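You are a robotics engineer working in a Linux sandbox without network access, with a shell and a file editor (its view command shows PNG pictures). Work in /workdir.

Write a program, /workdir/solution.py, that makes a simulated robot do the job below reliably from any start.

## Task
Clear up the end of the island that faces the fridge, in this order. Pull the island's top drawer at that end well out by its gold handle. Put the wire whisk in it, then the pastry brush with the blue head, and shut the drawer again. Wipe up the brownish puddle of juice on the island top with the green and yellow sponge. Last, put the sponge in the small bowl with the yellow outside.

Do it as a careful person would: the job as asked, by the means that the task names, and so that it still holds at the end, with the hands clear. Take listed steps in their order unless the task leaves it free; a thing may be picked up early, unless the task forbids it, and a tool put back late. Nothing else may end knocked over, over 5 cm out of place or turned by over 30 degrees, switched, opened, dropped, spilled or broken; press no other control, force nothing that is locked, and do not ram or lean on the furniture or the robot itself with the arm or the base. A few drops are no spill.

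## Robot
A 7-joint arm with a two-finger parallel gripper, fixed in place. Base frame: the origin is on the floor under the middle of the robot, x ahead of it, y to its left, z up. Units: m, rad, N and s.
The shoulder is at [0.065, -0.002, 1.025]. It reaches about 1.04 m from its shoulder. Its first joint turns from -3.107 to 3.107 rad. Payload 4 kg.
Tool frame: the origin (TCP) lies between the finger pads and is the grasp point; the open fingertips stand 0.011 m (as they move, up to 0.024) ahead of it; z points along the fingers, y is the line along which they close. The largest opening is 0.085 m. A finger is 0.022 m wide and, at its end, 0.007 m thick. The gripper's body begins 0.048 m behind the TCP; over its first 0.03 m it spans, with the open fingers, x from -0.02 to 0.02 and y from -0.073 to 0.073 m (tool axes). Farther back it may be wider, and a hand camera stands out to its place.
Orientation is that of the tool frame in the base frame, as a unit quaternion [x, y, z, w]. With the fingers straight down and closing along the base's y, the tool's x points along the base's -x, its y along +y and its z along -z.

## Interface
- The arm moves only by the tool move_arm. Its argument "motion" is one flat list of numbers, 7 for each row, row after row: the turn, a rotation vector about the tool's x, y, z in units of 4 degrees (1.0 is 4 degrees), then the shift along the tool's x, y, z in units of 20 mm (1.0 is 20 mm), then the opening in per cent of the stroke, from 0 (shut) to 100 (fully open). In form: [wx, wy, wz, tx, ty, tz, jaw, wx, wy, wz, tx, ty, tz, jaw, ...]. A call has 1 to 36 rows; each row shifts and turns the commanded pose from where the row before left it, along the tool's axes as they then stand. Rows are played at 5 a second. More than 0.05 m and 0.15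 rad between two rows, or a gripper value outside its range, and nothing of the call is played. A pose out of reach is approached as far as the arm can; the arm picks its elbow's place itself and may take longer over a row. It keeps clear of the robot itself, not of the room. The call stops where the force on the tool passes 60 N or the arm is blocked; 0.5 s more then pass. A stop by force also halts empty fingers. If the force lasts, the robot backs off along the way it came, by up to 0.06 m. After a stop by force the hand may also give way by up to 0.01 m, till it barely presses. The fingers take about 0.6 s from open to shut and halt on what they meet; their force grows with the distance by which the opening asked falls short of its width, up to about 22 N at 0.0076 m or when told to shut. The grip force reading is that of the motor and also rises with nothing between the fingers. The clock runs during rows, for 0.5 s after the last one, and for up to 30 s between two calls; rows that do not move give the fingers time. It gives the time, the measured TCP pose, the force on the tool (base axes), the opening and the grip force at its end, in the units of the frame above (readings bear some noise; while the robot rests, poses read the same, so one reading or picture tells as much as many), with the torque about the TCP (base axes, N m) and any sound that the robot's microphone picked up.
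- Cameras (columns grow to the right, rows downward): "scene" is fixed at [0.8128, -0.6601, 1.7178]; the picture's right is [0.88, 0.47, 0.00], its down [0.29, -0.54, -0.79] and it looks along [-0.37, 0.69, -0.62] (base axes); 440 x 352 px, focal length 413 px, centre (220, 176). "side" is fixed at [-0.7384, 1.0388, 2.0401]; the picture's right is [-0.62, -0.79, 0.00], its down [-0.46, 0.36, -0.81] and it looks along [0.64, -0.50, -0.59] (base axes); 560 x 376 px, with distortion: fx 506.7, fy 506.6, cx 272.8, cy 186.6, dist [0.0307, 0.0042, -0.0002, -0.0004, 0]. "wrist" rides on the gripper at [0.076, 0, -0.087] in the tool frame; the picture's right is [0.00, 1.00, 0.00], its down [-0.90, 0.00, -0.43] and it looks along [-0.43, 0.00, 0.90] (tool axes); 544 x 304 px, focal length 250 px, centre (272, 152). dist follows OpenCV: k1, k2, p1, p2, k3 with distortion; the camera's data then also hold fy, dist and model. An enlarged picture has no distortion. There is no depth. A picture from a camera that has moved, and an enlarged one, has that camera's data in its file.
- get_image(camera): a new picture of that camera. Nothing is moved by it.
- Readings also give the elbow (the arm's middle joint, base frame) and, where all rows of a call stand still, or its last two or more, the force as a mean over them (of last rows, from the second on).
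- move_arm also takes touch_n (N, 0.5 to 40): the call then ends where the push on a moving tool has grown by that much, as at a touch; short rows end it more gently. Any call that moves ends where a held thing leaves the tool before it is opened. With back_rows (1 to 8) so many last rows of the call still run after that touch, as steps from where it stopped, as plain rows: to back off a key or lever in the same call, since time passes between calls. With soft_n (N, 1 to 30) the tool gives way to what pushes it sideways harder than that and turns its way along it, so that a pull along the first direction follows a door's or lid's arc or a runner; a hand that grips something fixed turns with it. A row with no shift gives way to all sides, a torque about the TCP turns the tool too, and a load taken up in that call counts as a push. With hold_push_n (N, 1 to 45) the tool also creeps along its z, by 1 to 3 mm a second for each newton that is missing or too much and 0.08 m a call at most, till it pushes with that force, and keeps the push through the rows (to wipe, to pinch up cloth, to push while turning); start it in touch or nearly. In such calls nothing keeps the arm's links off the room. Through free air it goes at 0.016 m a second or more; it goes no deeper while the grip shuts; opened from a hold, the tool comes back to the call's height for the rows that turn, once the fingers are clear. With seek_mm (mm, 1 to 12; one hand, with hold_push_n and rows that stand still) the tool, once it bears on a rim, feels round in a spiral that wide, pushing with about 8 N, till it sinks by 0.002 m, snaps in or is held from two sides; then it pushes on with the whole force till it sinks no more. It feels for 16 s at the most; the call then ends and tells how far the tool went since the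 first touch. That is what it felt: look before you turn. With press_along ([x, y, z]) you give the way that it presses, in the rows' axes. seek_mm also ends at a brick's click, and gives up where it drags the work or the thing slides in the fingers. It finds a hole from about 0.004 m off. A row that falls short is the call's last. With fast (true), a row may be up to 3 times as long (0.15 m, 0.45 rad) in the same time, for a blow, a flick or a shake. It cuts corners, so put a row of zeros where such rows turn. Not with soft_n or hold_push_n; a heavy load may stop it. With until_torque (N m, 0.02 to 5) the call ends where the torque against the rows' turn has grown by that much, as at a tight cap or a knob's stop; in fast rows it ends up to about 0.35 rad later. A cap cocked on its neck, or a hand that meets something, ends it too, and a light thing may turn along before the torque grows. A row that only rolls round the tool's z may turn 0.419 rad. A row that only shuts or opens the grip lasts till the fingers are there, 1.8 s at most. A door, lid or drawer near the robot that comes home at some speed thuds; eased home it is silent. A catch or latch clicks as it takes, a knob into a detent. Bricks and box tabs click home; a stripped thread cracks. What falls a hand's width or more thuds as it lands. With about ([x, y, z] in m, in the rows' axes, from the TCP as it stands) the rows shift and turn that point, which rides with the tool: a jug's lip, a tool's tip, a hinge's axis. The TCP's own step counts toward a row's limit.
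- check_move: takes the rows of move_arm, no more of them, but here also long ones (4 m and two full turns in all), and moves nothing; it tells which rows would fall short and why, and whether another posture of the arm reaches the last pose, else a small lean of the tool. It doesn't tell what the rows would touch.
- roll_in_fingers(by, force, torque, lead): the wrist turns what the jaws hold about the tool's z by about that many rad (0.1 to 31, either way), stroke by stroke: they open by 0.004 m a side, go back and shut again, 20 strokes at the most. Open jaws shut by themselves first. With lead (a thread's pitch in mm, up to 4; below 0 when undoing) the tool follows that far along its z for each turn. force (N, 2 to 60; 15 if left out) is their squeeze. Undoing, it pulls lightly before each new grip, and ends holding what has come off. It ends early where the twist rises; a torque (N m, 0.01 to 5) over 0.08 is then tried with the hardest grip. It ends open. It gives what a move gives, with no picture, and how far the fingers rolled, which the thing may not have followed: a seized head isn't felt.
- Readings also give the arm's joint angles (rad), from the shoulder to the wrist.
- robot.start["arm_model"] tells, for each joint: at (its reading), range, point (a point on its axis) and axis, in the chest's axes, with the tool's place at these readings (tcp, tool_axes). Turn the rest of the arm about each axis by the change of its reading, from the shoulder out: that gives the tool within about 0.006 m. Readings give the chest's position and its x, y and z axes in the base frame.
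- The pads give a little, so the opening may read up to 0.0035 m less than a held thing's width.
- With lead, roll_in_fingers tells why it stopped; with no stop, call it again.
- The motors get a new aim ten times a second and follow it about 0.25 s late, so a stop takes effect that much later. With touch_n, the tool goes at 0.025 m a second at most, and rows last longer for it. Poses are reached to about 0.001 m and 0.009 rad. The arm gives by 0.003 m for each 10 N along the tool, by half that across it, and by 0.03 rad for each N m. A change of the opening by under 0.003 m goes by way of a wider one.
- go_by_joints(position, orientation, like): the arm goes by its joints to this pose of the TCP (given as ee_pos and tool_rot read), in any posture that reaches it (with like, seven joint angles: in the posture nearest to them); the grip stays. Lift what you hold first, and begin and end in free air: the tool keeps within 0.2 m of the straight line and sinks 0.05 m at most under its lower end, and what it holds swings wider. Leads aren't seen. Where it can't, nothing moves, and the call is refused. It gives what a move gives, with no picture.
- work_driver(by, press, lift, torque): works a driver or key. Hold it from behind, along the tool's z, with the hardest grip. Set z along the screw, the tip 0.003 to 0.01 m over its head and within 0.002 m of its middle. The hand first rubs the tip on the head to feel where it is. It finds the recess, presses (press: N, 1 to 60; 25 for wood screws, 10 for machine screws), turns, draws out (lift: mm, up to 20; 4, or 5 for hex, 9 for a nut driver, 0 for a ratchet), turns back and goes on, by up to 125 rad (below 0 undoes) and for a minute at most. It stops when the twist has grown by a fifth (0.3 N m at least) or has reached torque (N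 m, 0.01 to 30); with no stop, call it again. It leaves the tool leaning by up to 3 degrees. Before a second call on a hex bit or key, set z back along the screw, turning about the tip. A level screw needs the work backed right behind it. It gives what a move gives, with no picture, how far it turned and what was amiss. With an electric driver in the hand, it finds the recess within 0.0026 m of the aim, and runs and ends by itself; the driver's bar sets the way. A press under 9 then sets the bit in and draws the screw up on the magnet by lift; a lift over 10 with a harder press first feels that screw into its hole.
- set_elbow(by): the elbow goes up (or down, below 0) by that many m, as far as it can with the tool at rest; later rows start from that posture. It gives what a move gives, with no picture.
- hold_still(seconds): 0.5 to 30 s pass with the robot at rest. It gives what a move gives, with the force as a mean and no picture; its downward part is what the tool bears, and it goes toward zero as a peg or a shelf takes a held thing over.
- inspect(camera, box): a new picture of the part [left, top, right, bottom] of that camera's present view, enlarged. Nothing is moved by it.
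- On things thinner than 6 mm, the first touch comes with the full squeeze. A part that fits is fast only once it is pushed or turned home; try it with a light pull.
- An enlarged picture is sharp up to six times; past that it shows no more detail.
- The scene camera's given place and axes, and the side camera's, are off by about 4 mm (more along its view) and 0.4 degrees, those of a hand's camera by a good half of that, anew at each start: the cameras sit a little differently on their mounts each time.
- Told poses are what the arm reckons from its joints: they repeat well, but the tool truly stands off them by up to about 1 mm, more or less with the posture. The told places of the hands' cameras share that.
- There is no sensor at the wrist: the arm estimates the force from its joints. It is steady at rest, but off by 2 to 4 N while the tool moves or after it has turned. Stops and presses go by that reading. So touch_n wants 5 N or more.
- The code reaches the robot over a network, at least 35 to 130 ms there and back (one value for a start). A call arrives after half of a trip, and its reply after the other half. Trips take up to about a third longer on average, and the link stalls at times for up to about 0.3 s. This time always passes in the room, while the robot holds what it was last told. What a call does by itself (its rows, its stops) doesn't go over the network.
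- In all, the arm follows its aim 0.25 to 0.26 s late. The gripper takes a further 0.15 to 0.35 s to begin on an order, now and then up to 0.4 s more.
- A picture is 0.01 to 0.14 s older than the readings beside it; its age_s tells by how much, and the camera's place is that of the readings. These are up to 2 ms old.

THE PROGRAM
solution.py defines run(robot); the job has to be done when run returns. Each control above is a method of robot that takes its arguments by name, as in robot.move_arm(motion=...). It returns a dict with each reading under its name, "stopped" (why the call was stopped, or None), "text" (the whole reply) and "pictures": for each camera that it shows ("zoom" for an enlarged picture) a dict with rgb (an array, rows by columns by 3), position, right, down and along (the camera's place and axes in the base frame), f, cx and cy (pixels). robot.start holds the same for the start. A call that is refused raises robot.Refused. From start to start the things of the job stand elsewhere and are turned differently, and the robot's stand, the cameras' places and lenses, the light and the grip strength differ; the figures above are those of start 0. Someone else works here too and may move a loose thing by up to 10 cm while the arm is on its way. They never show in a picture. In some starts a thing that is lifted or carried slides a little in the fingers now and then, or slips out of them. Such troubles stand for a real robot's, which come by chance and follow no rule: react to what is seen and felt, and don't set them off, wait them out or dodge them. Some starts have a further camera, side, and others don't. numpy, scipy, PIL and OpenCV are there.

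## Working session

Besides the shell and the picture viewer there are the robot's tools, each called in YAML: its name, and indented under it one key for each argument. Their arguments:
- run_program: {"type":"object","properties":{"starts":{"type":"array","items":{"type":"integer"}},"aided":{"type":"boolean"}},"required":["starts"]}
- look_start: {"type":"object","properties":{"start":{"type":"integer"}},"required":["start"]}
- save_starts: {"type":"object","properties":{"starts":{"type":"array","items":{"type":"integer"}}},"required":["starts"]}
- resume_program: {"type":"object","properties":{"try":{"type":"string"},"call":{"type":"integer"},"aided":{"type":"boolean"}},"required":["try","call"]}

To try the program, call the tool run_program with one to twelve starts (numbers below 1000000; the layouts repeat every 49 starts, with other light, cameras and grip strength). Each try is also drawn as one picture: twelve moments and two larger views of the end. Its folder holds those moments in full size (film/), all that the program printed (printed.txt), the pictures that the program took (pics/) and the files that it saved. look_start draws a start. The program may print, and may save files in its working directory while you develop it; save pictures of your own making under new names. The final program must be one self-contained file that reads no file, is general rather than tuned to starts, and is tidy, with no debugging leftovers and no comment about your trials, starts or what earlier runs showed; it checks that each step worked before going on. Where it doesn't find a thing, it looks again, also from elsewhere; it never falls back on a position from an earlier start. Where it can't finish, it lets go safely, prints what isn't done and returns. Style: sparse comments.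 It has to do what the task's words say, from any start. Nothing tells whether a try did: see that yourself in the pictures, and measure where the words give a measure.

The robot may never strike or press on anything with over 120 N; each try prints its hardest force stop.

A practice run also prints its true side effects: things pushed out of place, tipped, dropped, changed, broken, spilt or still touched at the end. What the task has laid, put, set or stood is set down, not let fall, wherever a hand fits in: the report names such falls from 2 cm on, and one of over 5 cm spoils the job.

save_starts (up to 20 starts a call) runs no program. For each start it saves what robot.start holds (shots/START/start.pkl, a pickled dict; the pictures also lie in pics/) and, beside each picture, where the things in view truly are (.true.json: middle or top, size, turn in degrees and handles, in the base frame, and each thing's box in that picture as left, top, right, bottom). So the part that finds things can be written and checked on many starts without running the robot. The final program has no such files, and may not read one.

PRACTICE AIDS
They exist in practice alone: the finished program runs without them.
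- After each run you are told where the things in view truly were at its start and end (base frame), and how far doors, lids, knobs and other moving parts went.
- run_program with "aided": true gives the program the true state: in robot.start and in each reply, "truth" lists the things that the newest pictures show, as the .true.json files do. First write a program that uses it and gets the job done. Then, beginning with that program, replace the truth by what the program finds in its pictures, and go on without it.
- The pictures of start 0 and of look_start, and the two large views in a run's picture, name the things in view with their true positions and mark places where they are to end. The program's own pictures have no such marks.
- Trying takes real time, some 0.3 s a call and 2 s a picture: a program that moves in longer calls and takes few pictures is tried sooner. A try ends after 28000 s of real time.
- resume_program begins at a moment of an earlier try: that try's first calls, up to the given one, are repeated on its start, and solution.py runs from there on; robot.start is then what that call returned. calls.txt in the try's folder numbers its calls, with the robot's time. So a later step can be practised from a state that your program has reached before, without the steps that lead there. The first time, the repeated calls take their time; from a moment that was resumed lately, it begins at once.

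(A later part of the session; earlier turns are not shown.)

View /workdir/dev/v.png

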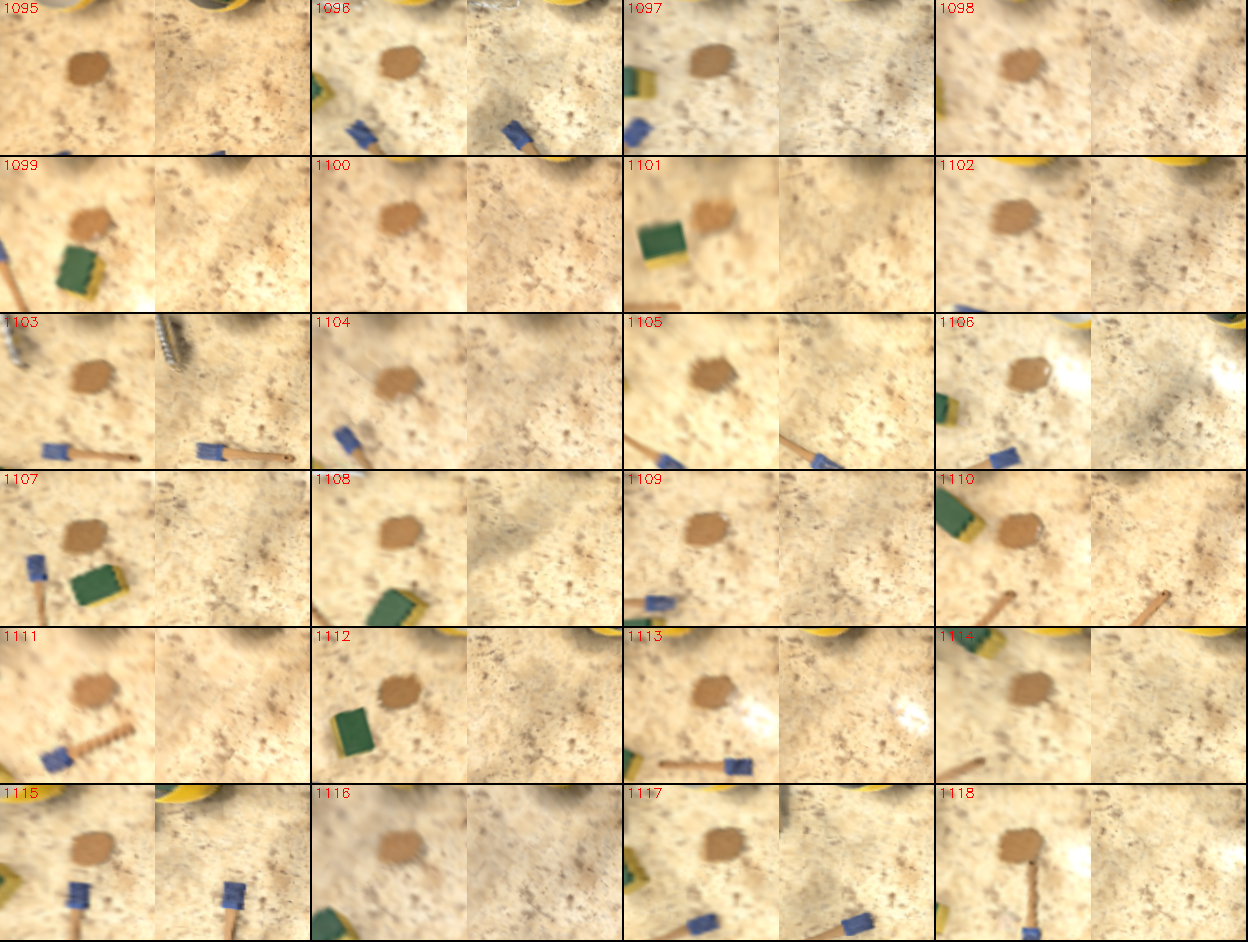

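run_program:
  starts: [1119,1120,1121,1122,1123,1124,1125,1126,1127,1128,1129,1130]

```text
start 1119: the program ran to its end; ended at 313 s after 134 calls; force stops 0; side effects: none; picture: runs/049_start1119/film.png
truly, at the start (base frame, m): left top drawer middle [0.654, -0.268, 0.766], slid to 0.0 (shut 0.0, open 0.46); whisk middle [0.87, 0.08, 0.937], turned 0.0 degrees; pastry brush middle [0.523, 0.058, 0.916], turned -56.0 degrees; sponge middle [0.804, -0.017, 0.926]; cereal bowl middle [0.874, -0.224, 0.944], turned 112.0 degrees
truly, at the end (base frame, m): left top drawer middle [0.654, -0.268, 0.766], slid to 0.0 (shut 0.0, open 0.46); whisk middle [0.653, -0.115, 0.769], turned 89.0 degrees; pastry brush middle [0.558, -0.231, 0.748], turned 89.0 degrees; sponge middle [0.874, -0.224, 0.95]; cereal bowl middle [0.874, -0.224, 0.944], turned 112.0 degrees; lemon middle [1.02, -0.35, 0.938], turned -90.0 degrees; kitchen scale middle [0.87, -0.47, 0.919], turned -90.0 degrees; kitchen scale tare button middle [0.784, -0.525, 0.929], slid to -0.0 (shut 0.0, open 0.002); water jug middle [1.15, -0.27, 1.015], turned -150.0 degrees
truly, parts that move: left top drawer slides from 0 (shut) to 460 (open) mm: 0 at the start, 0 to 285.5 on the way, 0 at the end; kitchen scale tare button slides from 0 (shut) to 2 (open) mm: -0 at the start, -0 to -0 on the way, -0 at the end; right pantry door turns from 0 (shut) to 105 (open) degrees: 0 at the start, 0 to 0 on the way, 0 at the end; left pantry door turns from 0 (shut) to 95 (open) degrees: 0 at the start, 0 to 0 on the way, 0 at the end; dial turns from 0 (shut) to 355 (open) degrees: 0 at the start, 0 to 0 on the way, 0 at the end; blender speed dial turns from 0 (shut) to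 120 (open) degrees: 0 at the start, 0 to 0 on the way, 0 at the end
All done.

start 1120: the program ran to its end; ended at 328 s after 145 calls; force stops 0; side effects: none; picture: runs/049_start1120/film.png
truly, at the start (base frame, m): left top drawer middle [0.718, 0.554, 0.766], slid to 0.0 (shut 0.0, open 0.46); whisk middle [0.37, 0.77, 0.937], turned 90.0 degrees; pastry brush middle [0.66, 0.436, 0.916], turned 31.0 degrees; sponge middle [0.376, 0.551, 0.926]; cereal bowl middle [0.623, 0.793, 0.944], turned 81.0 degrees
truly, at the end (base frame, m): left top drawer middle [0.718, 0.554, 0.766], slid to 0.0 (shut 0.0, open 0.46); whisk middle [0.586, 0.667, 0.769], turned -1.0 degrees; pastry brush middle [0.514, 0.456, 0.748], turned 0.0 degrees; sponge middle [0.629, 0.802, 0.953]; cereal bowl middle [0.623, 0.793, 0.944], turned 81.0 degrees; lemon middle [0.8, 0.92, 0.938], turned 0.0 degrees; apple middle [0.437, 1.041, 0.955], turned 0.0 degrees; serving bowl middle [0.47, 1.05, 0.96], turned 0.0 degrees; orange middle [0.503, 1.071, 0.956], turned 39.0 degrees; water jug middle [0.72, 1.05, 1.015], turned -60.0 degrees; kitchen scale middle [0.92, 0.77, 0.919], turned 0.0 degrees
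truly, parts that move: left top drawer slides from 0 (shut) to 460 (open) mm: 0 at the start, 0 to 396 on the way, 0 at the end; left pantry door turns from 0 (shut) to 95 (open) degrees: 0 at the start, 0 to 0 on the way, 0 at the end; right pantry door turns from 0 (shut) to 105 (open) degrees: 0 at the start, 0 to 0 on the way, 0 at the end; kitchen scale tare button slides from 0 (shut) to 2 (open) mm: -0 at the start, -0 to -0 on the way, -0 at the end; dial turns from 0 (shut) to 355 (open) degrees: 0 at the start, 0 to 0 on the way, 0 at the end
All done.

start 1121: the program ran to its end; ended at 282 s after 128 calls; force stops 0; side effects: none; picture: runs/049_start1121/film.png
truly, at the start (base frame, m): left top drawer middle [0.518, 0.604, 0.766], slid to 0.0 (shut 0.0, open 0.46); whisk middle [0.17, 0.82, 0.937], turned 90.0 degrees; pastry brush middle [0.342, 0.49, 0.916], turned -67.0 degrees; sponge middle [0.161, 0.593, 0.926]; cereal bowl middle [0.425, 0.885, 0.944], turned -5.0 degrees
truly, at the end (base frame, m): left top drawer middle [0.518, 0.604, 0.766], slid to 0.0 (shut 0.0, open 0.46); whisk middle [0.336, 0.525, 0.769], turned -180.0 degrees; pastry brush middle [0.525, 0.508, 0.748], turned 0.0 degrees; sponge middle [0.426, 0.887, 0.95]; cereal bowl middle [0.425, 0.885, 0.944], turned -5.0 degrees; lemon middle [0.6, 0.97, 0.938], turned 0.0 degrees; serving bowl middle [0.27, 1.1, 0.96], turned 0.0 degrees; apple middle [0.237, 1.091, 0.955], turned 0.0 degrees; water jug middle [0.52, 1.1, 1.015], turned -60.0 degrees; kitchen scale middle [0.72, 0.82, 0.919], turned 0.0 degrees; orange middle [0.303, 1.121, 0.956], turned 39.0 degrees; kitchen scale tare button middle [0.775, 0.734, 0.929], slid to -0.0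 (shut 0.0, open 0.002)
truly, parts that move: left top drawer slides from 0 (shut) to 460 (open) mm: 0 at the start, 0 to 182.5 on the way, 0 at the end; kitchen scale tare button slides from 0 (shut) to 2 (open) mm: -0 at the start, -0 to -0 on the way, -0 at the end; right pantry door turns from 0 (shut) to 105 (open) degrees: 0 at the start, 0 to 0 on the way, 0 at the end; left pantry door turns from 0 (shut) to 95 (open) degrees: 0 at the start, 0 to 0 on the way, 0 at the end; dial turns from 0 (shut) to 355 (open) degrees: 0 at the start, 0 to 0 on the way, 0 at the end
All done.

start 1122: the program ran to its end; ended at 308 s after 137 calls; force stops 0; side effects: none; picture: runs/049_start1122/film.png
truly, at the start (base frame, m): left top drawer middle [0.468, 0.654, 0.766], slid to 0.0 (shut 0.0, open 0.46); whisk middle [0.12, 0.87, 0.937], turned 90.0 degrees; pastry brush middle [0.319, 0.506, 0.916], turned -105.0 degrees; sponge middle [0.083, 0.657, 0.926]; cereal bowl middle [0.25, 0.924, 0.944], turned -3.0 degrees
truly, at the end (base frame, m): left top drawer middle [0.468, 0.654, 0.766], slid to 0.0 (shut 0.0, open 0.46); whisk middle [0.318, 0.611, 0.769], turned -178.0 degrees; pastry brush middle [0.437, 0.579, 0.748], turned -1.0 degrees; sponge middle [0.251, 0.93, 0.951]; cereal bowl middle [0.25, 0.924, 0.944], turned -3.0 degrees; apple middle [0.187, 1.141, 0.955], turned 1.0 degrees; serving bowl middle [0.22, 1.15, 0.96], turned 0.0 degrees; orange middle [0.253, 1.171, 0.956], turned 39.0 degrees; lemon middle [0.55, 1.02, 0.938], turned 0.0 degrees
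truly, parts that move: left top drawer slides from 0 (shut) to 460 (open) mm: 0 at the start, 0 to 232.5 on the way, 0 at the end; left pantry door turns from 0 (shut) to 95 (open) degrees: 0 at the start, 0 to 0 on the way, 0 at the end; right pantry door turns from 0 (shut) to 105 (open) degrees: 0 at the start, 0 to 0 on the way, 0 at the end; kitchen scale tare button slides from 0 (shut) to 2 (open) mm: -0 at the start, -0 to -0 on the way, -0 at the end
All done.

start 1123: the program ran to its end; ended at 190 s after 95 calls; force stops 0; side effects: none; picture: runs/049_start1123/film.png
truly, at the start (base frame, m): left top drawer middle [0.318, 0.504, 0.766], slid to 0.0 (shut 0.0, open 0.46); whisk middle [-0.009, 0.655, 0.937], turned -179.0 degrees; pastry brush middle [0.176, 0.345, 0.916], turned -3.0 degrees; sponge middle [0.257, 0.451, 0.926]; cereal bowl middle [0.281, 0.729, 0.944], turned -93.0 degrees
truly, at the end (base frame, m): left top drawer middle [0.318, 0.504, 0.766], slid to 0.0 (shut 0.0, open 0.46); whisk middle [-0.009, 0.655, 0.937], turned -179.0 degrees; pastry brush middle [0.176, 0.345, 0.916], turned -3.0 degrees; sponge middle [0.28, 0.732, 0.95]; cereal bowl middle [0.281, 0.729, 0.944], turned -93.0 degrees; lemon middle [0.4, 0.87, 0.938], turned 0.0 degrees; kitchen scale middle [0.52, 0.72, 0.919], turned 0.0 degrees; kitchen scale tare button middle [0.575, 0.634, 0.929], slid to -0.0 (shut 0.0, open 0.002); water jug middle [0.32, 1.0, 1.015], turned -60.0 degrees; serving bowl middle [0.07, 1.0, 0.96], turned 0.0 degrees
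truly, parts that move: left top drawer slides from 0 (shut) to 460 (open) mm: 0 at the start, 0 to 82.5 on the way, 0 at the end; kitchen scale tare button slides from 0 (shut) to 2 (open) mm: -0 at the start, -0 to -0 on the way, -0 at the end; right pantry door turns from 0 (shut) to 105 (open) degrees: 0 at the start, 0 to 0 on the way, 0 at the end; left pantry door turns from 0 (shut) to 95 (open) degrees: 0 at the start, 0 to 0 on the way, 0 at the end; dial turns from 0 (shut) to 355 (open) degrees: 0 at the start, 0 to 0 on the way, 0 at the end; blender speed dial turns from 0 (shut) to 120 (open) degrees: 0 at the start, 0 to 0 on the way, 0 at the end
Not done: pulling the drawer well out and putting the whisk and the brush in (it meets the robot's pedestal after 0.08 m, too little for the hand)

start 1124: the program ran to its end; ended at 342 s after 151 calls; force stops 0; side effects: none; picture: runs/049_start1124/film.png
truly, at the start (base frame, m): left top drawer middle [0.368, 0.654, 0.766], slid to 0.0 (shut 0.0, open 0.46); whisk middle [0.02, 0.87, 0.937], turned 90.0 degrees; pastry brush middle [0.066, 0.506, 0.916], turned -133.0 degrees; sponge middle [0.055, 0.675, 0.926]; cereal bowl middle [0.276, 0.879, 0.944], turned 49.0 degrees
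truly, at the end (base frame, m): left top drawer middle [0.368, 0.654, 0.766], slid to 0.0 (shut 0.0, open 0.46); whisk middle [0.182, 0.606, 0.769], turned 179.0 degrees; pastry brush middle [0.348, 0.581, 0.748], turned 0.0 degrees; sponge middle [0.279, 0.88, 0.951]; cereal bowl middle [0.276, 0.879, 0.944], turned 49.0 degrees; lemon middle [0.45, 1.02, 0.938], turned 0.0 degrees; kitchen scale middle [0.57, 0.87, 0.919], turned 0.0 degrees; kitchen scale tare button middle [0.625, 0.784, 0.929], slid to -0.0 (shut 0.0, open 0.002)
truly, parts that move: left top drawer slides from 0 (shut) to 460 (open) mm: 0 at the start, 0 to 232.5 on the way, 0 at the end; kitchen scale tare button slides from 0 (shut) to 2 (open) mm: -0 at the start, -0 to -0 on the way, -0 at the end; right pantry door turns from 0 (shut) to 105 (open) degrees: 0 at the start, 0 to 0 on the way, 0 at the end; left pantry door turns from 0 (shut) to 95 (open) degrees: 0 at the start, 0 to 0 on the way, 0 at the end; dial turns from 0 (shut) to 355 (open) degrees: 0 at the start, 0 to 0 on the way, 0 at the end
All done.

start 1125: the program ran to its end; ended at 312 s after 138 calls; force stops 0; side effects: none; picture: runs/049_start1125/film.png
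truly, at the start (base frame, m): left top drawer middle [0.722, 0.132, 0.766], slid to 0.0 (shut 0.0, open 0.46); whisk middle [0.629, 0.531, 0.937], turned 45.0 degrees; pastry brush middle [0.493, 0.217, 0.916], turned 150.0 degrees; sponge middle [0.463, 0.388, 0.926]; cereal bowl middle [0.785, 0.415, 0.944], turned 111.0 degrees
truly, at the end (base frame, m): left top drawer middle [0.722, 0.132, 0.766], slid to 0.0 (shut 0.0, open 0.46); whisk middle [0.597, 0.173, 0.769], turned 139.0 degrees; pastry brush middle [0.638, 0.087, 0.748], turned -45.0 degrees; sponge middle [0.787, 0.418, 0.951]; cereal bowl middle [0.785, 0.415, 0.944], turned 111.0 degrees; apple middle [0.868, 0.675, 0.955], turned -45.0 degrees; serving bowl middle [0.898, 0.658, 0.96], turned -45.0 degrees; lemon middle [1.039, 0.333, 0.938], turned -45.0 degrees; orange middle [0.936, 0.65, 0.956], turned -6.0 degrees; water jug middle [1.075, 0.481, 1.015], turned -105.0 degrees; kitchen scale middle [1.018, 0.142, 0.919], turned -45.0 degrees
truly, parts that move: left top drawer slides from 0 (shut) to 460 (open) mm: 0 at the start, 0 to 197 on the way, 0 at the end; kitchen scale tare button slides from 0 (shut) to 2 (open) mm: -0 at the start, -0 to -0 on the way, -0 at the end; right pantry door turns from 0 (shut) to 105 (open) degrees: 0 at the start, 0 to 0 on the way, 0 at the end; left pantry door turns from 0 (shut) to 95 (open) degrees: 0 at the start, 0 to 0 on the way, 0 at the end
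All done.

start 1126: the program ran to its end; ended at 328 s after 142 calls; force stops 0; side effects: none; picture: runs/049_start1126/film.png
truly, at the start (base frame, m): left top drawer middle [0.568, 0.554, 0.766], slid to 0.0 (shut 0.0, open 0.46); whisk middle [0.185, 0.751, 0.937], turned -77.0 degrees; pastry brush middle [0.355, 0.413, 0.916], turned 88.0 degrees; sponge middle [0.194, 0.4, 0.926]; cereal bowl middle [0.478, 0.775, 0.944], turned 82.0 degrees
truly, at the end (base frame, m): left top drawer middle [0.568, 0.554, 0.766], slid to 0.0001 (shut 0.0, open 0.46); whisk middle [0.398, 0.65, 0.769], turned 0.0 degrees; pastry brush middle [0.465, 0.456, 0.748], turned -1.0 degrees; sponge middle [0.48, 0.777, 0.951]; cereal bowl middle [0.478, 0.775, 0.944], turned 82.0 degrees; lemon middle [0.65, 0.92, 0.938], turned 0.0 degrees; kitchen scale middle [0.77, 0.77, 0.919], turned 0.0 degrees; apple middle [0.287, 1.041, 0.955], turned 0.0 degrees; serving bowl middle [0.32, 1.05, 0.96], turned 0.0 degrees
truly, parts that move: left top drawer slides from 0 (shut) to 460 (open) mm: 0 at the start, 0 to 401.7 on the way, 0.1 at the end; kitchen scale tare button slides from 0 (shut) to 2 (open) mm: -0 at the start, -0 to -0 on the way, -0 at the end; right pantry door turns from 0 (shut) to 105 (open) degrees: 0 at the start, 0 to 0 on the way, 0 at the end; left pantry door turns from 0 (shut) to 95 (open) degrees: 0 at the start, 0 to 0 on the way, 0 at the end; dial turns from 0 (shut) to 355 (open) degrees: 0 at the start, 0 to 0 on the way, 0 at the end
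All done.

start 1127: the program ran to its end; ended at 183 s after 87 calls; force stops 0; side effects: none; picture: runs/049_start1127/film.png
truly, at the start (base frame, m): left top drawer middle [0.581, 0.132, 0.766], slid to 0.0 (shut 0.0, open 0.46); whisk middle [0.462, 0.533, 0.937], turned -112.0 degrees; pastry brush middle [0.235, 0.259, 0.916], turned -33.0 degrees; sponge middle [0.342, 0.342, 0.926]; cereal bowl middle [0.697, 0.376, 0.944], turned 57.0 degrees
truly, at the end (base frame, m): left top drawer middle [0.581, 0.132, 0.766], slid to 0.0 (shut 0.0, open 0.46); whisk middle [0.462, 0.533, 0.937], turned -112.0 degrees; pastry brush middle [0.235, 0.259, 0.916], turned -33.0 degrees; sponge middle [0.7, 0.376, 0.95]; cereal bowl middle [0.697, 0.376, 0.944], turned 57.0 degrees; lemon middle [0.898, 0.333, 0.938], turned -45.0 degrees; water jug middle [0.933, 0.481, 1.015], turned -105.0 degrees; kitchen scale middle [0.877, 0.142, 0.919], turned -45.0 degrees; serving bowl middle [0.756, 0.658, 0.96], turned -45.0 degrees; apple middle [0.726, 0.675, 0.955], turned -45.0 degrees; orange middle [0.795, 0.65, 0.956], turned -6.0 degrees; kitchen scale tare button middle [0.855, 0.042, 0.929], slid to -0.0 (shut 0.0, open 0.002)
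truly, parts that move: left top drawer slides from 0 (shut) to 460 (open) mm: 0 at the start, 0 to 31.7 on the way, 0 at the end; kitchen scale tare button slides from 0 (shut) to 2 (open) mm: -0 at the start, -0 to -0 on the way, -0 at the end; right pantry door turns from 0 (shut) to 105 (open) degrees: 0 at the start, 0 to 0 on the way, 0 at the end; left pantry door turns from 0 (shut) to 95 (open) degrees: 0 at the start, 0 to 0 on the way, 0 at the end; dial turns from 0 (shut) to 355 (open) degrees: 0 at the start, 0 to 0 on the way, 0 at the end
Not done: pulling the drawer well out and putting the whisk and the brush in (it meets the robot's pedestal after 0.03 m, too little for the hand)

start 1128: the program ran to its end; ended at 157 s after 77 calls; force stops 0; side effects: none; picture: runs/049_start1128/film.png
truly, at the start (base frame, m): left top drawer middle [0.418, 0.504, 0.766], slid to 0.0 (shut 0.0, open 0.46); whisk middle [0.082, 0.695, 0.937], turned -55.0 degrees; pastry brush middle [0.257, 0.393, 0.916], turned 114.0 degrees; sponge middle [0.057, 0.497, 0.926]; cereal bowl middle [0.304, 0.761, 0.944], turned -31.0 degrees
truly, at the end (base frame, m): left top drawer middle [0.418, 0.504, 0.766], slid to 0.0 (shut 0.0, open 0.46); whisk middle [0.082, 0.695, 0.937], turned -55.0 degrees; pastry brush middle [0.257, 0.393, 0.916], turned 114.0 degrees; sponge middle [0.303, 0.761, 0.95]; cereal bowl middle [0.304, 0.761, 0.944], turned -31.0 degrees; lemon middle [0.5, 0.87, 0.938], turned 0.0 degrees; water jug middle [0.42, 1.0, 1.015], turned -60.0 degrees; serving bowl middle [0.17, 1.0, 0.96], turned 0.0 degrees; apple middle [0.137, 0.991, 0.955], turned 0.0 degrees; orange middle [0.203, 1.021, 0.956], turned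 39.0 degrees; kitchen scale middle [0.62, 0.72, 0.919], turned 0.0 degrees
truly, parts that move: left top drawer slides from 0 (shut) to 460 (open) mm: 0 at the start, 0 to 82.5 on the way, 0 at the end; kitchen scale tare button slides from 0 (shut) to 2 (open) mm: -0 at the start, -0 to -0 on the way, -0 at the end; left pantry door turns from 0 (shut) to 95 (open) degrees: 0 at the start, 0 to 0 on the way, 0 at the end; right pantry door turns from 0 (shut) to 105 (open) degrees: 0 at the start, 0 to 0 on the way, 0 at the end; dial turns from 0 (shut) to 355 (open) degrees: 0 at the start, 0 to 0 on the way, 0 at the end
Not done: pulling the drawer well out and putting the whisk and the brush in (it meets the robot's pedestal after 0.08 m, too little for the hand)

start 1129: the program ran to its end; ended at 303 s after 129 calls; force stops 0; side effects: none; picture: runs/049_start1129/film.png
truly, at the start (base frame, m): left top drawer middle [0.468, 0.554, 0.766], slid to 0.0 (shut 0.0, open 0.46); whisk middle [0.136, 0.741, 0.937], turned 71.0 degrees; pastry brush middle [0.291, 0.414, 0.916], turned 92.0 degrees; sponge middle [0.154, 0.508, 0.926]; cereal bowl middle [0.392, 0.76, 0.944], turned -173.0 degrees
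truly, at the end (base frame, m): left top drawer middle [0.468, 0.554, 0.766], slid to 0.0 (shut 0.0, open 0.46); whisk middle [0.423, 0.531, 0.769], turned 75.0 degrees; pastry brush middle [0.349, 0.49, 0.748], turned 101.0 degrees; sponge middle [0.394, 0.762, 0.951]; cereal bowl middle [0.392, 0.76, 0.944], turned -173.0 degrees; lemon middle [0.55, 0.92, 0.938], turned 0.0 degrees; kitchen scale middle [0.67, 0.77, 0.919], turned 0.0 degrees; water jug middle [0.47, 1.05, 1.015], turned -60.0 degrees; kitchen scale tare button middle [0.725, 0.684, 0.929], slid to -0.0 (shut 0.0, open 0.002); serving bowl middle [0.22, 1.05, 0.96], turned 0.0 degrees; apple middle [0.187, 1.041, 0.955], turned 0.0 degrees
truly, parts that move: left top drawer slides from 0 (shut) to 460 (open) mm: 0 at the start, 0 to 132.5 on the way, 0 at the end; kitchen scale tare button slides from 0 (shut) to 2 (open) mm: -0 at the start, -0 to -0 on the way, -0 at the end; right pantry door turns from 0 (shut) to 105 (open) degrees: 0 at the start, 0 to 0 on the way, 0 at the end; left pantry door turns from 0 (shut) to 95 (open) degrees: 0 at the start, 0 to 0 on the way, 0 at the end; dial turns from 0 (shut) to 355 (open) degrees: 0 at the start, 0 to 0 on the way, 0 at the end
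All done.

start 1130: the program ran to its end; ended at 170 s after 85 calls; force stops 0; side effects: none; picture: runs/049_start1130/film.png
truly, at the start (base frame, m): left top drawer middle [0.581, 0.132, 0.766], slid to 0.0 (shut 0.0, open 0.46); whisk middle [0.476, 0.521, 0.937], turned -120.0 degrees; pastry brush middle [0.254, 0.248, 0.916], turned -69.0 degrees; sponge middle [0.357, 0.326, 0.926]; cereal bowl middle [0.641, 0.422, 0.944], turned -16.0 degrees
truly, at the end (base frame, m): left top drawer middle [0.581, 0.132, 0.766], slid to 0.0 (shut 0.0, open 0.46); whisk middle [0.476, 0.521, 0.937], turned -120.0 degrees; pastry brush middle [0.254, 0.248, 0.916], turned -69.0 degrees; sponge middle [0.642, 0.422, 0.95]; cereal bowl middle [0.641, 0.422, 0.944], turned -16.0 degrees; serving bowl middle [0.756, 0.658, 0.96], turned -45.0 degrees; apple middle [0.726, 0.675, 0.955], turned -45.0 degrees; lemon middle [0.898, 0.333, 0.938], turned -45.0 degrees; orange middle [0.795, 0.65, 0.956], turned -6.0 degrees; water jug middle [0.933, 0.481, 1.015], turned -105.0 degrees; kitchen scale middle [0.877, 0.142, 0.919], turned -45.0 degrees
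truly, parts that move: left top drawer slides from 0 (shut) to 460 (open) mm: 0 at the start, 0 to 31.7 on the way, 0 at the end; kitchen scale tare button slides from 0 (shut) to 2 (open) mm: -0 at the start, -0 to -0 on the way, -0 at the end; right pantry door turns from 0 (shut) to 105 (open) degrees: 0 at the start, 0 to 0 on the way, 0 at the end; left pantry door turns from 0 (shut) to 95 (open) degrees: 0 at the start, 0 to 0 on the way, 0 at the end; dial turns from 0 (shut) to 355 (open) degrees: 0 at the start, 0 to 0 on the way, 0 at the end
Not done: pulling the drawer well out and putting the whisk and the brush in (it meets the robot's pedestal after 0.03 m, too little for the hand)
```

run_program:
  starts: [1131,1132,1133]

```text
start 1131: the program ran to its end; ended at 383 s after 169 calls; force stops 0; side effects: none; picture: runs/050_start1131/film.png
truly, at the start (base frame, m): left top drawer middle [0.722, 0.061, 0.766], slid to 0.0 (shut 0.0, open 0.46); whisk middle [0.629, 0.46, 0.937], turned 45.0 degrees; pastry brush middle [0.498, 0.089, 0.916], turned 109.0 degrees; sponge middle [0.409, 0.246, 0.926]; cereal bowl middle [0.842, 0.284, 0.944], turned -121.0 degrees
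truly, at the end (base frame, m): left top drawer middle [0.722, 0.061, 0.766], slid to 0.0 (shut 0.0, open 0.46); whisk middle [0.538, 0.14, 0.759], turned 134.0 degrees; pastry brush middle [0.638, 0.018, 0.748], turned -45.0 degrees; sponge middle [0.846, 0.284, 0.951]; cereal bowl middle [0.842, 0.284, 0.944], turned -121.0 degrees; lemon middle [1.039, 0.262, 0.938], turned -45.0 degrees; kitchen scale middle [1.018, 0.071, 0.919], turned -45.0 degrees; water jug middle [1.075, 0.411, 1.015], turned -105.0 degrees; serving bowl middle [0.898, 0.587, 0.96], turned -45.0 degrees; apple middle [0.868, 0.604, 0.955], turned -45.0 degrees; orange middle [0.936, 0.579, 0.956], turned -6.0 degrees; kitchen scale tare button middle [0.996, -0.029, 0.929], slid to -0.0 (shut 0.0, open 0.002)
truly, parts that move: left top drawer slides from 0 (shut) to 460 (open) mm: 0 at the start, 0 to 197 on the way, 0 at the end; kitchen scale tare button slides from 0 (shut) to 2 (open) mm: -0 at the start, -0 to -0 on the way, -0 at the end; left pantry door turns from 0 (shut) to 95 (open) degrees: 0 at the start, 0 to 0 on the way, 0 at the end; right pantry door turns from 0 (shut) to 105 (open) degrees: 0 at the start, 0 to 0 on the way, 0 at the end; dial turns from 0 (shut) to 355 (open) degrees: 0 at the start, 0 to 0 on the way, 0 at the end
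All done.

start 1132: the program ran to its end; ended at 308 s after 135 calls; force stops 0; side effects: none; picture: runs/050_start1132/film.png
truly, at the start (base frame, m): left top drawer middle [0.518, 0.604, 0.766], slid to 0.0 (shut 0.0, open 0.46); whisk middle [0.17, 0.82, 0.937], turned 90.0 degrees; pastry brush middle [0.319, 0.469, 0.916], turned 13.0 degrees; sponge middle [0.236, 0.576, 0.926]; cereal bowl middle [0.318, 0.855, 0.944], turned 117.0 degrees
truly, at the end (base frame, m): left top drawer middle [0.518, 0.604, 0.766], slid to 0.0 (shut 0.0, open 0.46); whisk middle [0.331, 0.529, 0.769], turned 179.0 degrees; pastry brush middle [0.524, 0.505, 0.748], turned 0.0 degrees; sponge middle [0.32, 0.862, 0.952]; cereal bowl middle [0.318, 0.855, 0.944], turned 117.0 degrees; apple middle [0.237, 1.091, 0.955], turned 0.0 degrees; serving bowl middle [0.27, 1.1, 0.96], turned 0.0 degrees; orange middle [0.303, 1.121, 0.956], turned 39.0 degrees; lemon middle [0.6, 0.97, 0.938], turned 0.0 degrees
truly, parts that move: left top drawer slides from 0 (shut) to 460 (open) mm: 0 at the start, 0 to 182.5 on the way, 0 at the end; kitchen scale tare button slides from 0 (shut) to 2 (open) mm: -0 at the start, -0 to -0 on the way, -0 at the end; right pantry door turns from 0 (shut) to 105 (open) degrees: 0 at the start, 0 to 0 on the way, 0 at the end; left pantry door turns from 0 (shut) to 95 (open) degrees: 0 at the start, 0 to 0 on the way, 0 at the end
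All done.

start 1133: the program ran to its end; ended at 176 s after 81 calls; force stops 0; side effects: none; picture: runs/050_start1133/film.png
truly, at the start (base frame, m): left top drawer middle [0.418, 0.504, 0.766], slid to 0.0 (shut 0.0, open 0.46); whisk middle [0.07, 0.72, 0.937], turned 90.0 degrees; pastry brush middle [0.166, 0.342, 0.916], turned -31.0 degrees; sponge middle [0.042, 0.509, 0.926]; cereal bowl middle [0.303, 0.77, 0.944], turned 174.0 degrees
truly, at the end (base frame, m): left top drawer middle [0.418, 0.504, 0.766], slid to 0.0 (shut 0.0, open 0.46); whisk middle [0.07, 0.72, 0.937], turned 90.0 degrees; pastry brush middle [0.166, 0.342, 0.916], turned -31.0 degrees; sponge middle [0.303, 0.771, 0.95]; cereal bowl middle [0.303, 0.77, 0.944], turned 174.0 degrees; lemon middle [0.5, 0.87, 0.938], turned 0.0 degrees; water jug middle [0.42, 1.0, 1.015], turned -60.0 degrees; serving bowl middle [0.17, 1.0, 0.96], turned 0.0 degrees; apple middle [0.137, 0.991, 0.955], turned 0.0 degrees; orange middle [0.203, 1.021, 0.956], turned 39.0 degrees; kitchen scale middle [0.62, 0.72, 0.919], turned 0.0 degrees
truly, parts that move: left top drawer slides from 0 (shut) to 460 (open) mm: 0 at the start, 0 to 82.5 on the way, 0 at the end; kitchen scale tare button slides from 0 (shut) to 2 (open) mm: -0 at the start, -0 to -0 on the way, -0 at the end; right pantry door turns from 0 (shut) to 105 (open) degrees: 0 at the start, 0 to 0 on the way, 0 at the end; left pantry door turns from 0 (shut) to 95 (open) degrees: 0 at the start, 0 to 0 on the way, 0 at the end; dial turns from 0 (shut) to 355 (open) degrees: 0 at the start, 0 to 0 on the way, 0 at the end
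Not done: pulling the drawer well out and putting the whisk and the brush in (it meets the robot's pedestal after 0.08 m, too little for the hand)
```

run_program:
  starts: [1134,1135,1136,1137,1138,1139,1140,1141,1142,1143]

```text
start 1134: the program ran to its end; ended at 272 s after 127 calls; force stops 0; side effects: none; picture: runs/051_start1134/film.png
truly, at the start (base frame, m): left top drawer middle [0.518, 0.604, 0.766], slid to 0.0 (shut 0.0, open 0.46); whisk middle [0.17, 0.82, 0.937], turned 90.0 degrees; pastry brush middle [0.172, 0.464, 0.916], turned -27.0 degrees; sponge middle [0.276, 0.6, 0.926]; cereal bowl middle [0.312, 0.86, 0.944], turned 97.0 degrees
truly, at the end (base frame, m): left top drawer middle [0.518, 0.604, 0.766], slid to 0.0004 (shut 0.0, open 0.46); whisk middle [0.334, 0.525, 0.769], turned 179.0 degrees; pastry brush middle [0.523, 0.503, 0.748], turned -1.0 degrees; sponge middle [0.314, 0.867, 0.952]; cereal bowl middle [0.312, 0.86, 0.944], turned 97.0 degrees; apple middle [0.237, 1.091, 0.955], turned 0.0 degrees; serving bowl middle [0.27, 1.1, 0.96], turned 0.0 degrees; orange middle [0.303, 1.121, 0.956], turned 39.0 degrees
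truly, parts that move: left top drawer slides from 0 (shut) to 460 (open) mm: 0 at the start, 0 to 182.5 on the way, 0.4 at the end; kitchen scale tare button slides from 0 (shut) to 2 (open) mm: -0 at the start, -0 to -0 on the way, -0 at the end; right pantry door turns from 0 (shut) to 105 (open) degrees: 0 at the start, 0 to 0 on the way, 0 at the end; left pantry door turns from 0 (shut) to 95 (open) degrees: 0 at the start, 0 to 0 on the way, 0 at the end
All done.

start 1135: the program ran to its end; ended at 325 s after 143 calls; force stops 0; side effects: none; picture: runs/051_start1135/film.png
truly, at the start (base frame, m): left top drawer middle [0.568, 0.554, 0.766], slid to 0.0 (shut 0.0, open 0.46); whisk middle [0.22, 0.77, 0.937], turned 90.0 degrees; pastry brush middle [0.323, 0.444, 0.916], turned 2.0 degrees; sponge middle [0.216, 0.553, 0.926]; cereal bowl middle [0.448, 0.812, 0.944], turned -86.0 degrees
truly, at the end (base frame, m): left top drawer middle [0.568, 0.554, 0.766], slid to 0.0 (shut 0.0, open 0.46); whisk middle [0.383, 0.667, 0.769], turned 179.0 degrees; pastry brush middle [0.467, 0.458, 0.748], turned 0.0 degrees; sponge middle [0.45, 0.816, 0.951]; cereal bowl middle [0.448, 0.812, 0.944], turned -86.0 degrees; lemon middle [0.65, 0.92, 0.938], turned 0.0 degrees; apple middle [0.287, 1.041, 0.955], turned 0.0 degrees; serving bowl middle [0.32, 1.05, 0.96], turned 0.0 degrees; orange middle [0.353, 1.071, 0.956], turned 39.0 degrees; water jug middle [0.57, 1.05, 1.015], turned -60.0 degrees; kitchen scale middle [0.77, 0.77, 0.919], turned 0.0 degrees
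truly, parts that move: left top drawer slides from 0 (shut) to 460 (open) mm: 0 at the start, 0 to 397.8 on the way, 0 at the end; kitchen scale tare button slides from 0 (shut) to 2 (open) mm: -0 at the start, -0 to -0 on the way, -0 at the end; right pantry door turns from 0 (shut) to 105 (open) degrees: 0 at the start, 0 to 0 on the way, 0 at the end; left pantry door turns from 0 (shut) to 95 (open) degrees: 0 at the start, 0 to 0 on the way, 0 at the end; dial turns from 0 (shut) to 355 (open) degrees: 0 at the start, 0 to 0 on the way, 0 at the end
All done.

start 1136: the program ran to its end; ended at 334 s after 148 calls; force stops 0; side effects: none; picture: runs/051_start1136/film.png
truly, at the start (base frame, m): left top drawer middle [0.618, 0.504, 0.766], slid to 0.0 (shut 0.0, open 0.46); whisk middle [0.27, 0.72, 0.937], turned 90.0 degrees; pastry brush middle [0.319, 0.368, 0.916], turned -20.0 degrees; sponge middle [0.307, 0.492, 0.926]; cereal bowl middle [0.502, 0.732, 0.944], turned 149.0 degrees
truly, at the end (base frame, m): left top drawer middle [0.618, 0.504, 0.766], slid to 0.0 (shut 0.0, open 0.46); whisk middle [0.434, 0.624, 0.757], turned -177.0 degrees; pastry brush middle [0.483, 0.405, 0.748], turned 0.0 degrees; sponge middle [0.502, 0.737, 0.951]; cereal bowl middle [0.502, 0.732, 0.944], turned 149.0 degrees; lemon middle [0.7, 0.87, 0.938], turned 0.0 degrees; apple middle [0.337, 0.991, 0.955], turned 0.0 degrees; serving bowl middle [0.37, 1.0, 0.96], turned 0.0 degrees; orange middle [0.403, 1.021, 0.956], turned 39.0 degrees; water jug middle [0.62, 1.0, 1.015], turned -60.0 degrees; kitchen scale middle [0.82, 0.72, 0.919], turned 0.0 degrees
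truly, parts that move: left top drawer slides from 0 (shut) to 460 (open) mm: 0 at the start, 0 to 396.2 on the way, 0 at the end; left pantry door turns from 0 (shut) to 95 (open) degrees: 0 at the start, 0 to 0 on the way, 0 at the end; right pantry door turns from 0 (shut) to 105 (open) degrees: 0 at the start, 0 to 0 on the way, 0 at the end; kitchen scale tare button slides from 0 (shut) to 2 (open) mm: -0 at the start, -0 to -0 on the way, -0 at the end
All done.

start 1137: the program ran to its end; ended at 350 s after 149 calls; force stops 0; side effects: none; picture: runs/051_start1137/film.png
truly, at the start (base frame, m): left top drawer middle [0.368, 0.554, 0.766], slid to 0.0 (shut 0.0, open 0.46); whisk middle [0.003, 0.696, 0.937], turned 74.0 degrees; pastry brush middle [0.149, 0.457, 0.916], turned -178.0 degrees; sponge middle [0.025, 0.386, 0.926]; cereal bowl middle [0.18, 0.785, 0.944], turned -107.0 degrees
truly, at the end (base frame, m): left top drawer middle [0.368, 0.554, 0.766], slid to 0.0 (shut 0.0, open 0.46); whisk middle [0.273, 0.527, 0.769], turned 77.0 degrees; pastry brush middle [0.385, 0.491, 0.748], turned 100.0 degrees; sponge middle [0.179, 0.784, 0.95]; cereal bowl middle [0.18, 0.785, 0.944], turned -107.0 degrees; lemon middle [0.45, 0.92, 0.938], turned 0.0 degrees; apple middle [0.087, 1.041, 0.955], turned 0.0 degrees; serving bowl middle [0.12, 1.05, 0.96], turned 0.0 degrees; orange middle [0.153, 1.071, 0.956], turned 39.0 degrees; water jug middle [0.37, 1.05, 1.015], turned -60.0 degrees
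truly, parts that move: left top drawer slides from 0 (shut) to 460 (open) mm: 0 at the start, 0 to 132.5 on the way, 0 at the end; kitchen scale tare button slides from 0 (shut) to 2 (open) mm: -0 at the start, -0 to -0 on the way, -0 at the end; right pantry door turns from 0 (shut) to 105 (open) degrees: 0 at the start, 0 to 0 on the way, 0 at the end; left pantry door turns from 0 (shut) to 95 (open) degrees: 0 at the start, 0 to 0 on the way, 0 at the end; dial turns from 0 (shut) to 355 (open) degrees: 0 at the start, 0 to 0 on the way, 0 at the end
All done.

start 1138: the program ran to its end; ended at 336 s after 139 calls; force stops 0; side effects: none; picture: runs/051_start1138/film.png
truly, at the start (base frame, m): left top drawer middle [0.793, -0.151, 0.766], slid to 0.0 (shut 0.0, open 0.46); whisk middle [0.622, 0.21, 0.937], turned 41.0 degrees; pastry brush middle [0.595, -0.059, 0.916], turned 141.0 degrees; sponge middle [0.535, -0.148, 0.926]; cereal bowl middle [0.832, 0.142, 0.944], turned -68.0 degrees
truly, at the end (base frame, m): left top drawer middle [0.793, -0.151, 0.766], slid to 0.0 (shut 0.0, open 0.46); whisk middle [0.755, 0.051, 0.769], turned -46.0 degrees; pastry brush middle [0.573, -0.07, 0.748], turned 136.0 degrees; sponge middle [0.833, 0.142, 0.951]; cereal bowl middle [0.832, 0.142, 0.944], turned -68.0 degrees; apple middle [0.939, 0.392, 0.955], turned -45.0 degrees; serving bowl middle [0.969, 0.375, 0.96], turned -45.0 degrees; orange middle [1.007, 0.367, 0.956], turned -6.0 degrees; lemon middle [1.11, 0.05, 0.938], turned -45.0 degrees; water jug middle [1.145, 0.198, 1.015], turned -105.0 degrees
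truly, parts that move: left top drawer slides from 0 (shut) to 460 (open) mm: 0 at the start, 0 to 399.4 on the way, 0 at the end; kitchen scale tare button slides from 0 (shut) to 2 (open) mm: -0 at the start, -0 to -0 on the way, -0 at the end; left pantry door turns from 0 (shut) to 95 (open) degrees: 0 at the start, 0 to 0 on the way, 0 at the end; right pantry door turns from 0 (shut) to 105 (open) degrees: 0 at the start, 0 to 0 on the way, 0 at the end
All done.

start 1139: the program ran to its end; ended at 327 s after 146 calls; force stops 0; side effects: none; picture: runs/051_start1139/film.png
truly, at the start (base frame, m): left top drawer middle [0.618, 0.504, 0.766], slid to 0.0 (shut 0.0, open 0.46); whisk middle [0.27, 0.72, 0.937], turned 90.0 degrees; pastry brush middle [0.408, 0.36, 0.916], turned 23.0 degrees; sponge middle [0.264, 0.511, 0.926]; cereal bowl middle [0.516, 0.764, 0.944], turned 96.0 degrees
truly, at the end (base frame, m): left top drawer middle [0.618, 0.504, 0.766], slid to 0.0 (shut 0.0, open 0.46); whisk middle [0.501, 0.616, 0.769], turned 179.0 degrees; pastry brush middle [0.555, 0.407, 0.748], turned 0.0 degrees; sponge middle [0.517, 0.765, 0.95]; cereal bowl middle [0.516, 0.764, 0.944], turned 97.0 degrees; lemon middle [0.7, 0.87, 0.938], turned 0.0 degrees; apple middle [0.337, 0.991, 0.955], turned 0.0 degrees; serving bowl middle [0.37, 1.0, 0.96], turned 0.0 degrees; orange middle [0.403, 1.021, 0.956], turned 39.0 degrees; water jug middle [0.62, 1.0, 1.015], turned -60.0 degrees; kitchen scale middle [0.82, 0.72, 0.919], turned 0.0 degrees
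truly, parts that move: left top drawer slides from 0 (shut) to 460 (open) mm: 0 at the start, 0 to 398.8 on the way, 0 at the end; kitchen scale tare button slides from 0 (shut) to 2 (open) mm: -0 at the start, -0 to -0 on the way, -0 at the end; left pantry door turns from 0 (shut) to 95 (open) degrees: 0 at the start, 0 to 0 on the way, 0 at the end; right pantry door turns from 0 (shut) to 105 (open) degrees: 0 at the start, 0 to 0 on the way, 0 at the end; dial turns from 0 (shut) to 355 (open) degrees: 0 at the start, 0 to 0 on the way, 0 at the end
All done.

start 1140: the program ran to its end; ended at 168 s after 81 calls; force stops 0; side effects: none; picture: runs/051_start1140/film.png
truly, at the start (base frame, m): left top drawer middle [0.652, 0.132, 0.766], slid to 0.0 (shut 0.0, open 0.46); whisk middle [0.558, 0.531, 0.937], turned 45.0 degrees; pastry brush middle [0.429, 0.281, 0.916], turned -150.0 degrees; sponge middle [0.479, 0.137, 0.926]; cereal bowl middle [0.766, 0.344, 0.944], turned 132.0 degrees
truly, at the end (base frame, m): left top drawer middle [0.652, 0.132, 0.766], slid to 0.0 (shut 0.0, open 0.46); whisk middle [0.558, 0.531, 0.937], turned 45.0 degrees; pastry brush middle [0.429, 0.281, 0.916], turned -150.0 degrees; sponge middle [0.767, 0.344, 0.95]; cereal bowl middle [0.766, 0.344, 0.944], turned 132.0 degrees; lemon middle [0.969, 0.333, 0.938], turned -45.0 degrees; kitchen scale middle [0.947, 0.142, 0.919], turned -45.0 degrees; water jug middle [1.004, 0.481, 1.015], turned -105.0 degrees; kitchen scale tare button middle [0.926, 0.042, 0.929], slid to -0.0 (shut 0.0, open 0.002); serving bowl middle [0.827, 0.658, 0.96], turned -45.0 degrees; apple middle [0.797, 0.675, 0.955], turned -45.0 degrees; orange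 middle [0.865, 0.65, 0.956], turned -6.0 degrees
truly, parts that move: left top drawer slides from 0 (shut) to 460 (open) mm: 0 at the start, 0 to 97 on the way, 0 at the end; kitchen scale tare button slides from 0 (shut) to 2 (open) mm: -0 at the start, -0 to -0 on the way, -0 at the end; right pantry door turns from 0 (shut) to 105 (open) degrees: 0 at the start, 0 to 0 on the way, 0 at the end; left pantry door turns from 0 (shut) to 95 (open) degrees: 0 at the start, 0 to 0 on the way, 0 at the end; dial turns from 0 (shut) to 355 (open) degrees: 0 at the start, 0 to 0 on the way, 0 at the end
Not done: pulling the drawer well out and putting the whisk and the brush in (it meets the robot's pedestal after 0.10 m, too little for the hand)

start 1141: the program ran to its end; ended at 281 s after 122 calls; force stops 0; side effects: none; picture: runs/051_start1141/film.png
truly, at the start (base frame, m): left top drawer middle [0.793, -0.08, 0.766], slid to 0.0 (shut 0.0, open 0.46); whisk middle [0.7, 0.318, 0.937], turned 45.0 degrees; pastry brush middle [0.643, -0.05, 0.916], turned 138.0 degrees; sponge middle [0.595, 0.122, 0.926]; cereal bowl middle [0.847, 0.204, 0.944], turned 76.0 degrees
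truly, at the end (base frame, m): left top drawer middle [0.793, -0.08, 0.766], slid to 0.0 (shut 0.0, open 0.46); whisk middle [0.764, 0.106, 0.769], turned 134.0 degrees; pastry brush middle [0.676, -0.1, 0.748], turned 136.0 degrees; sponge middle [0.847, 0.205, 0.951]; cereal bowl middle [0.847, 0.204, 0.944], turned 76.0 degrees; apple middle [0.939, 0.463, 0.955], turned -45.0 degrees; serving bowl middle [0.969, 0.446, 0.96], turned -45.0 degrees; orange middle [1.007, 0.438, 0.956], turned -6.0 degrees; lemon middle [1.11, 0.121, 0.938], turned -45.0 degrees; water jug middle [1.145, 0.269, 1.015], turned -105.0 degrees
truly, parts that move: left top drawer slides from 0 (shut) to 460 (open) mm: 0 at the start, 0 to 395.5 on the way, 0 at the end; left pantry door turns from 0 (shut) to 95 (open) degrees: 0 at the start, 0 to 0 on the way, 0 at the end; right pantry door turns from 0 (shut) to 105 (open) degrees: 0 at the start, 0 to 0 on the way, 0 at the end; kitchen scale tare button slides from 0 (shut) to 2 (open) mm: -0 at the start, -0 to -0 on the way, -0 at the end
All done.

start 1142: the program ran to its end; ended at 408 s after 197 calls; force stops 0; side effects: none; picture: runs/051_start1142/film.png
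truly, at the start (base frame, m): left top drawer middle [0.418, 0.604, 0.766], slid to 0.0 (shut 0.0, open 0.46); whisk middle [0.07, 0.82, 0.937], turned 90.0 degrees; pastry brush middle [0.309, 0.501, 0.916], turned -27.0 degrees; sponge middle [0.033, 0.529, 0.926]; cereal bowl middle [0.276, 0.841, 0.944], turned -89.0 degrees
truly, at the end (base frame, m): left top drawer middle [0.418, 0.604, 0.766], slid to 0.0001 (shut 0.0, open 0.46); whisk middle [0.277, 0.587, 0.755], turned 166.0 degrees; pastry brush middle [0.321, 0.503, 0.748], turned -1.0 degrees; sponge middle [0.276, 0.847, 0.951]; cereal bowl middle [0.276, 0.841, 0.944], turned -89.0 degrees; lemon middle [0.5, 0.97, 0.938], turned 0.0 degrees; apple middle [0.137, 1.091, 0.955], turned 0.0 degrees; serving bowl middle [0.17, 1.1, 0.96], turned 0.0 degrees; orange middle [0.203, 1.121, 0.956], turned 39.0 degrees; water jug middle [0.42, 1.1, 1.015], turned -60.0 degrees; kitchen scale middle [0.62, 0.82, 0.919], turned 0.0 degrees
truly, parts that move: left top drawer slides from 0 (shut) to 460 (open) mm: 0 at the start, 0 to 182.5 on the way, 0.1 at the end; kitchen scale tare button slides from 0 (shut) to 2 (open) mm: -0 at the start, -0 to -0 on the way, -0 at the end; right pantry door turns from 0 (shut) to 105 (open) degrees: 0 at the start, 0 to 0 on the way, 0 at the end; left pantry door turns from 0 (shut) to 95 (open) degrees: 0 at the start, 0 to 0 on the way, 0 at the end
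Not done: putting the whisk in the drawer (the whisk was not found)

start 1143: the program ran to its end; ended at 294 s after 130 calls; force stops 0; side effects: none; picture: runs/051_start1143/film.png
truly, at the start (base frame, m): left top drawer middle [0.568, 0.554, 0.766], slid to 0.0 (shut 0.0, open 0.46); whisk middle [0.18, 0.767, 0.937], turned -90.0 degrees; pastry brush middle [0.235, 0.473, 0.916], turned -178.0 degrees; sponge middle [0.486, 0.48, 0.926]; cereal bowl middle [0.356, 0.783, 0.944], turned -10.0 degrees
truly, at the end (base frame, m): left top drawer middle [0.568, 0.554, 0.766], slid to 0.0 (shut 0.0, open 0.46); whisk middle [0.388, 0.689, 0.768], turned 4.0 degrees; pastry brush middle [0.355, 0.645, 0.748], turned 180.0 degrees; sponge middle [0.357, 0.785, 0.951]; cereal bowl middle [0.356, 0.783, 0.944], turned -10.0 degrees; apple middle [0.287, 1.041, 0.955], turned 0.0 degrees; serving bowl middle [0.32, 1.05, 0.96], turned 0.0 degrees; orange middle [0.353, 1.071, 0.956], turned 39.0 degrees
truly, parts that move: left top drawer slides from 0 (shut) to 460 (open) mm: 0 at the start, 0 to 398.8 on the way, 0 at the end; kitchen scale tare button slides from 0 (shut) to 2 (open) mm: -0 at the start, -0 to -0 on the way, -0 at the end; left pantry door turns from 0 (shut) to 95 (open) degrees: 0 at the start, 0 to 0 on the way, 0 at the end; right pantry door turns from 0 (shut) to 105 (open) degrees: 0 at the start, 0 to 0 on the way, 0 at the end
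All done.
```

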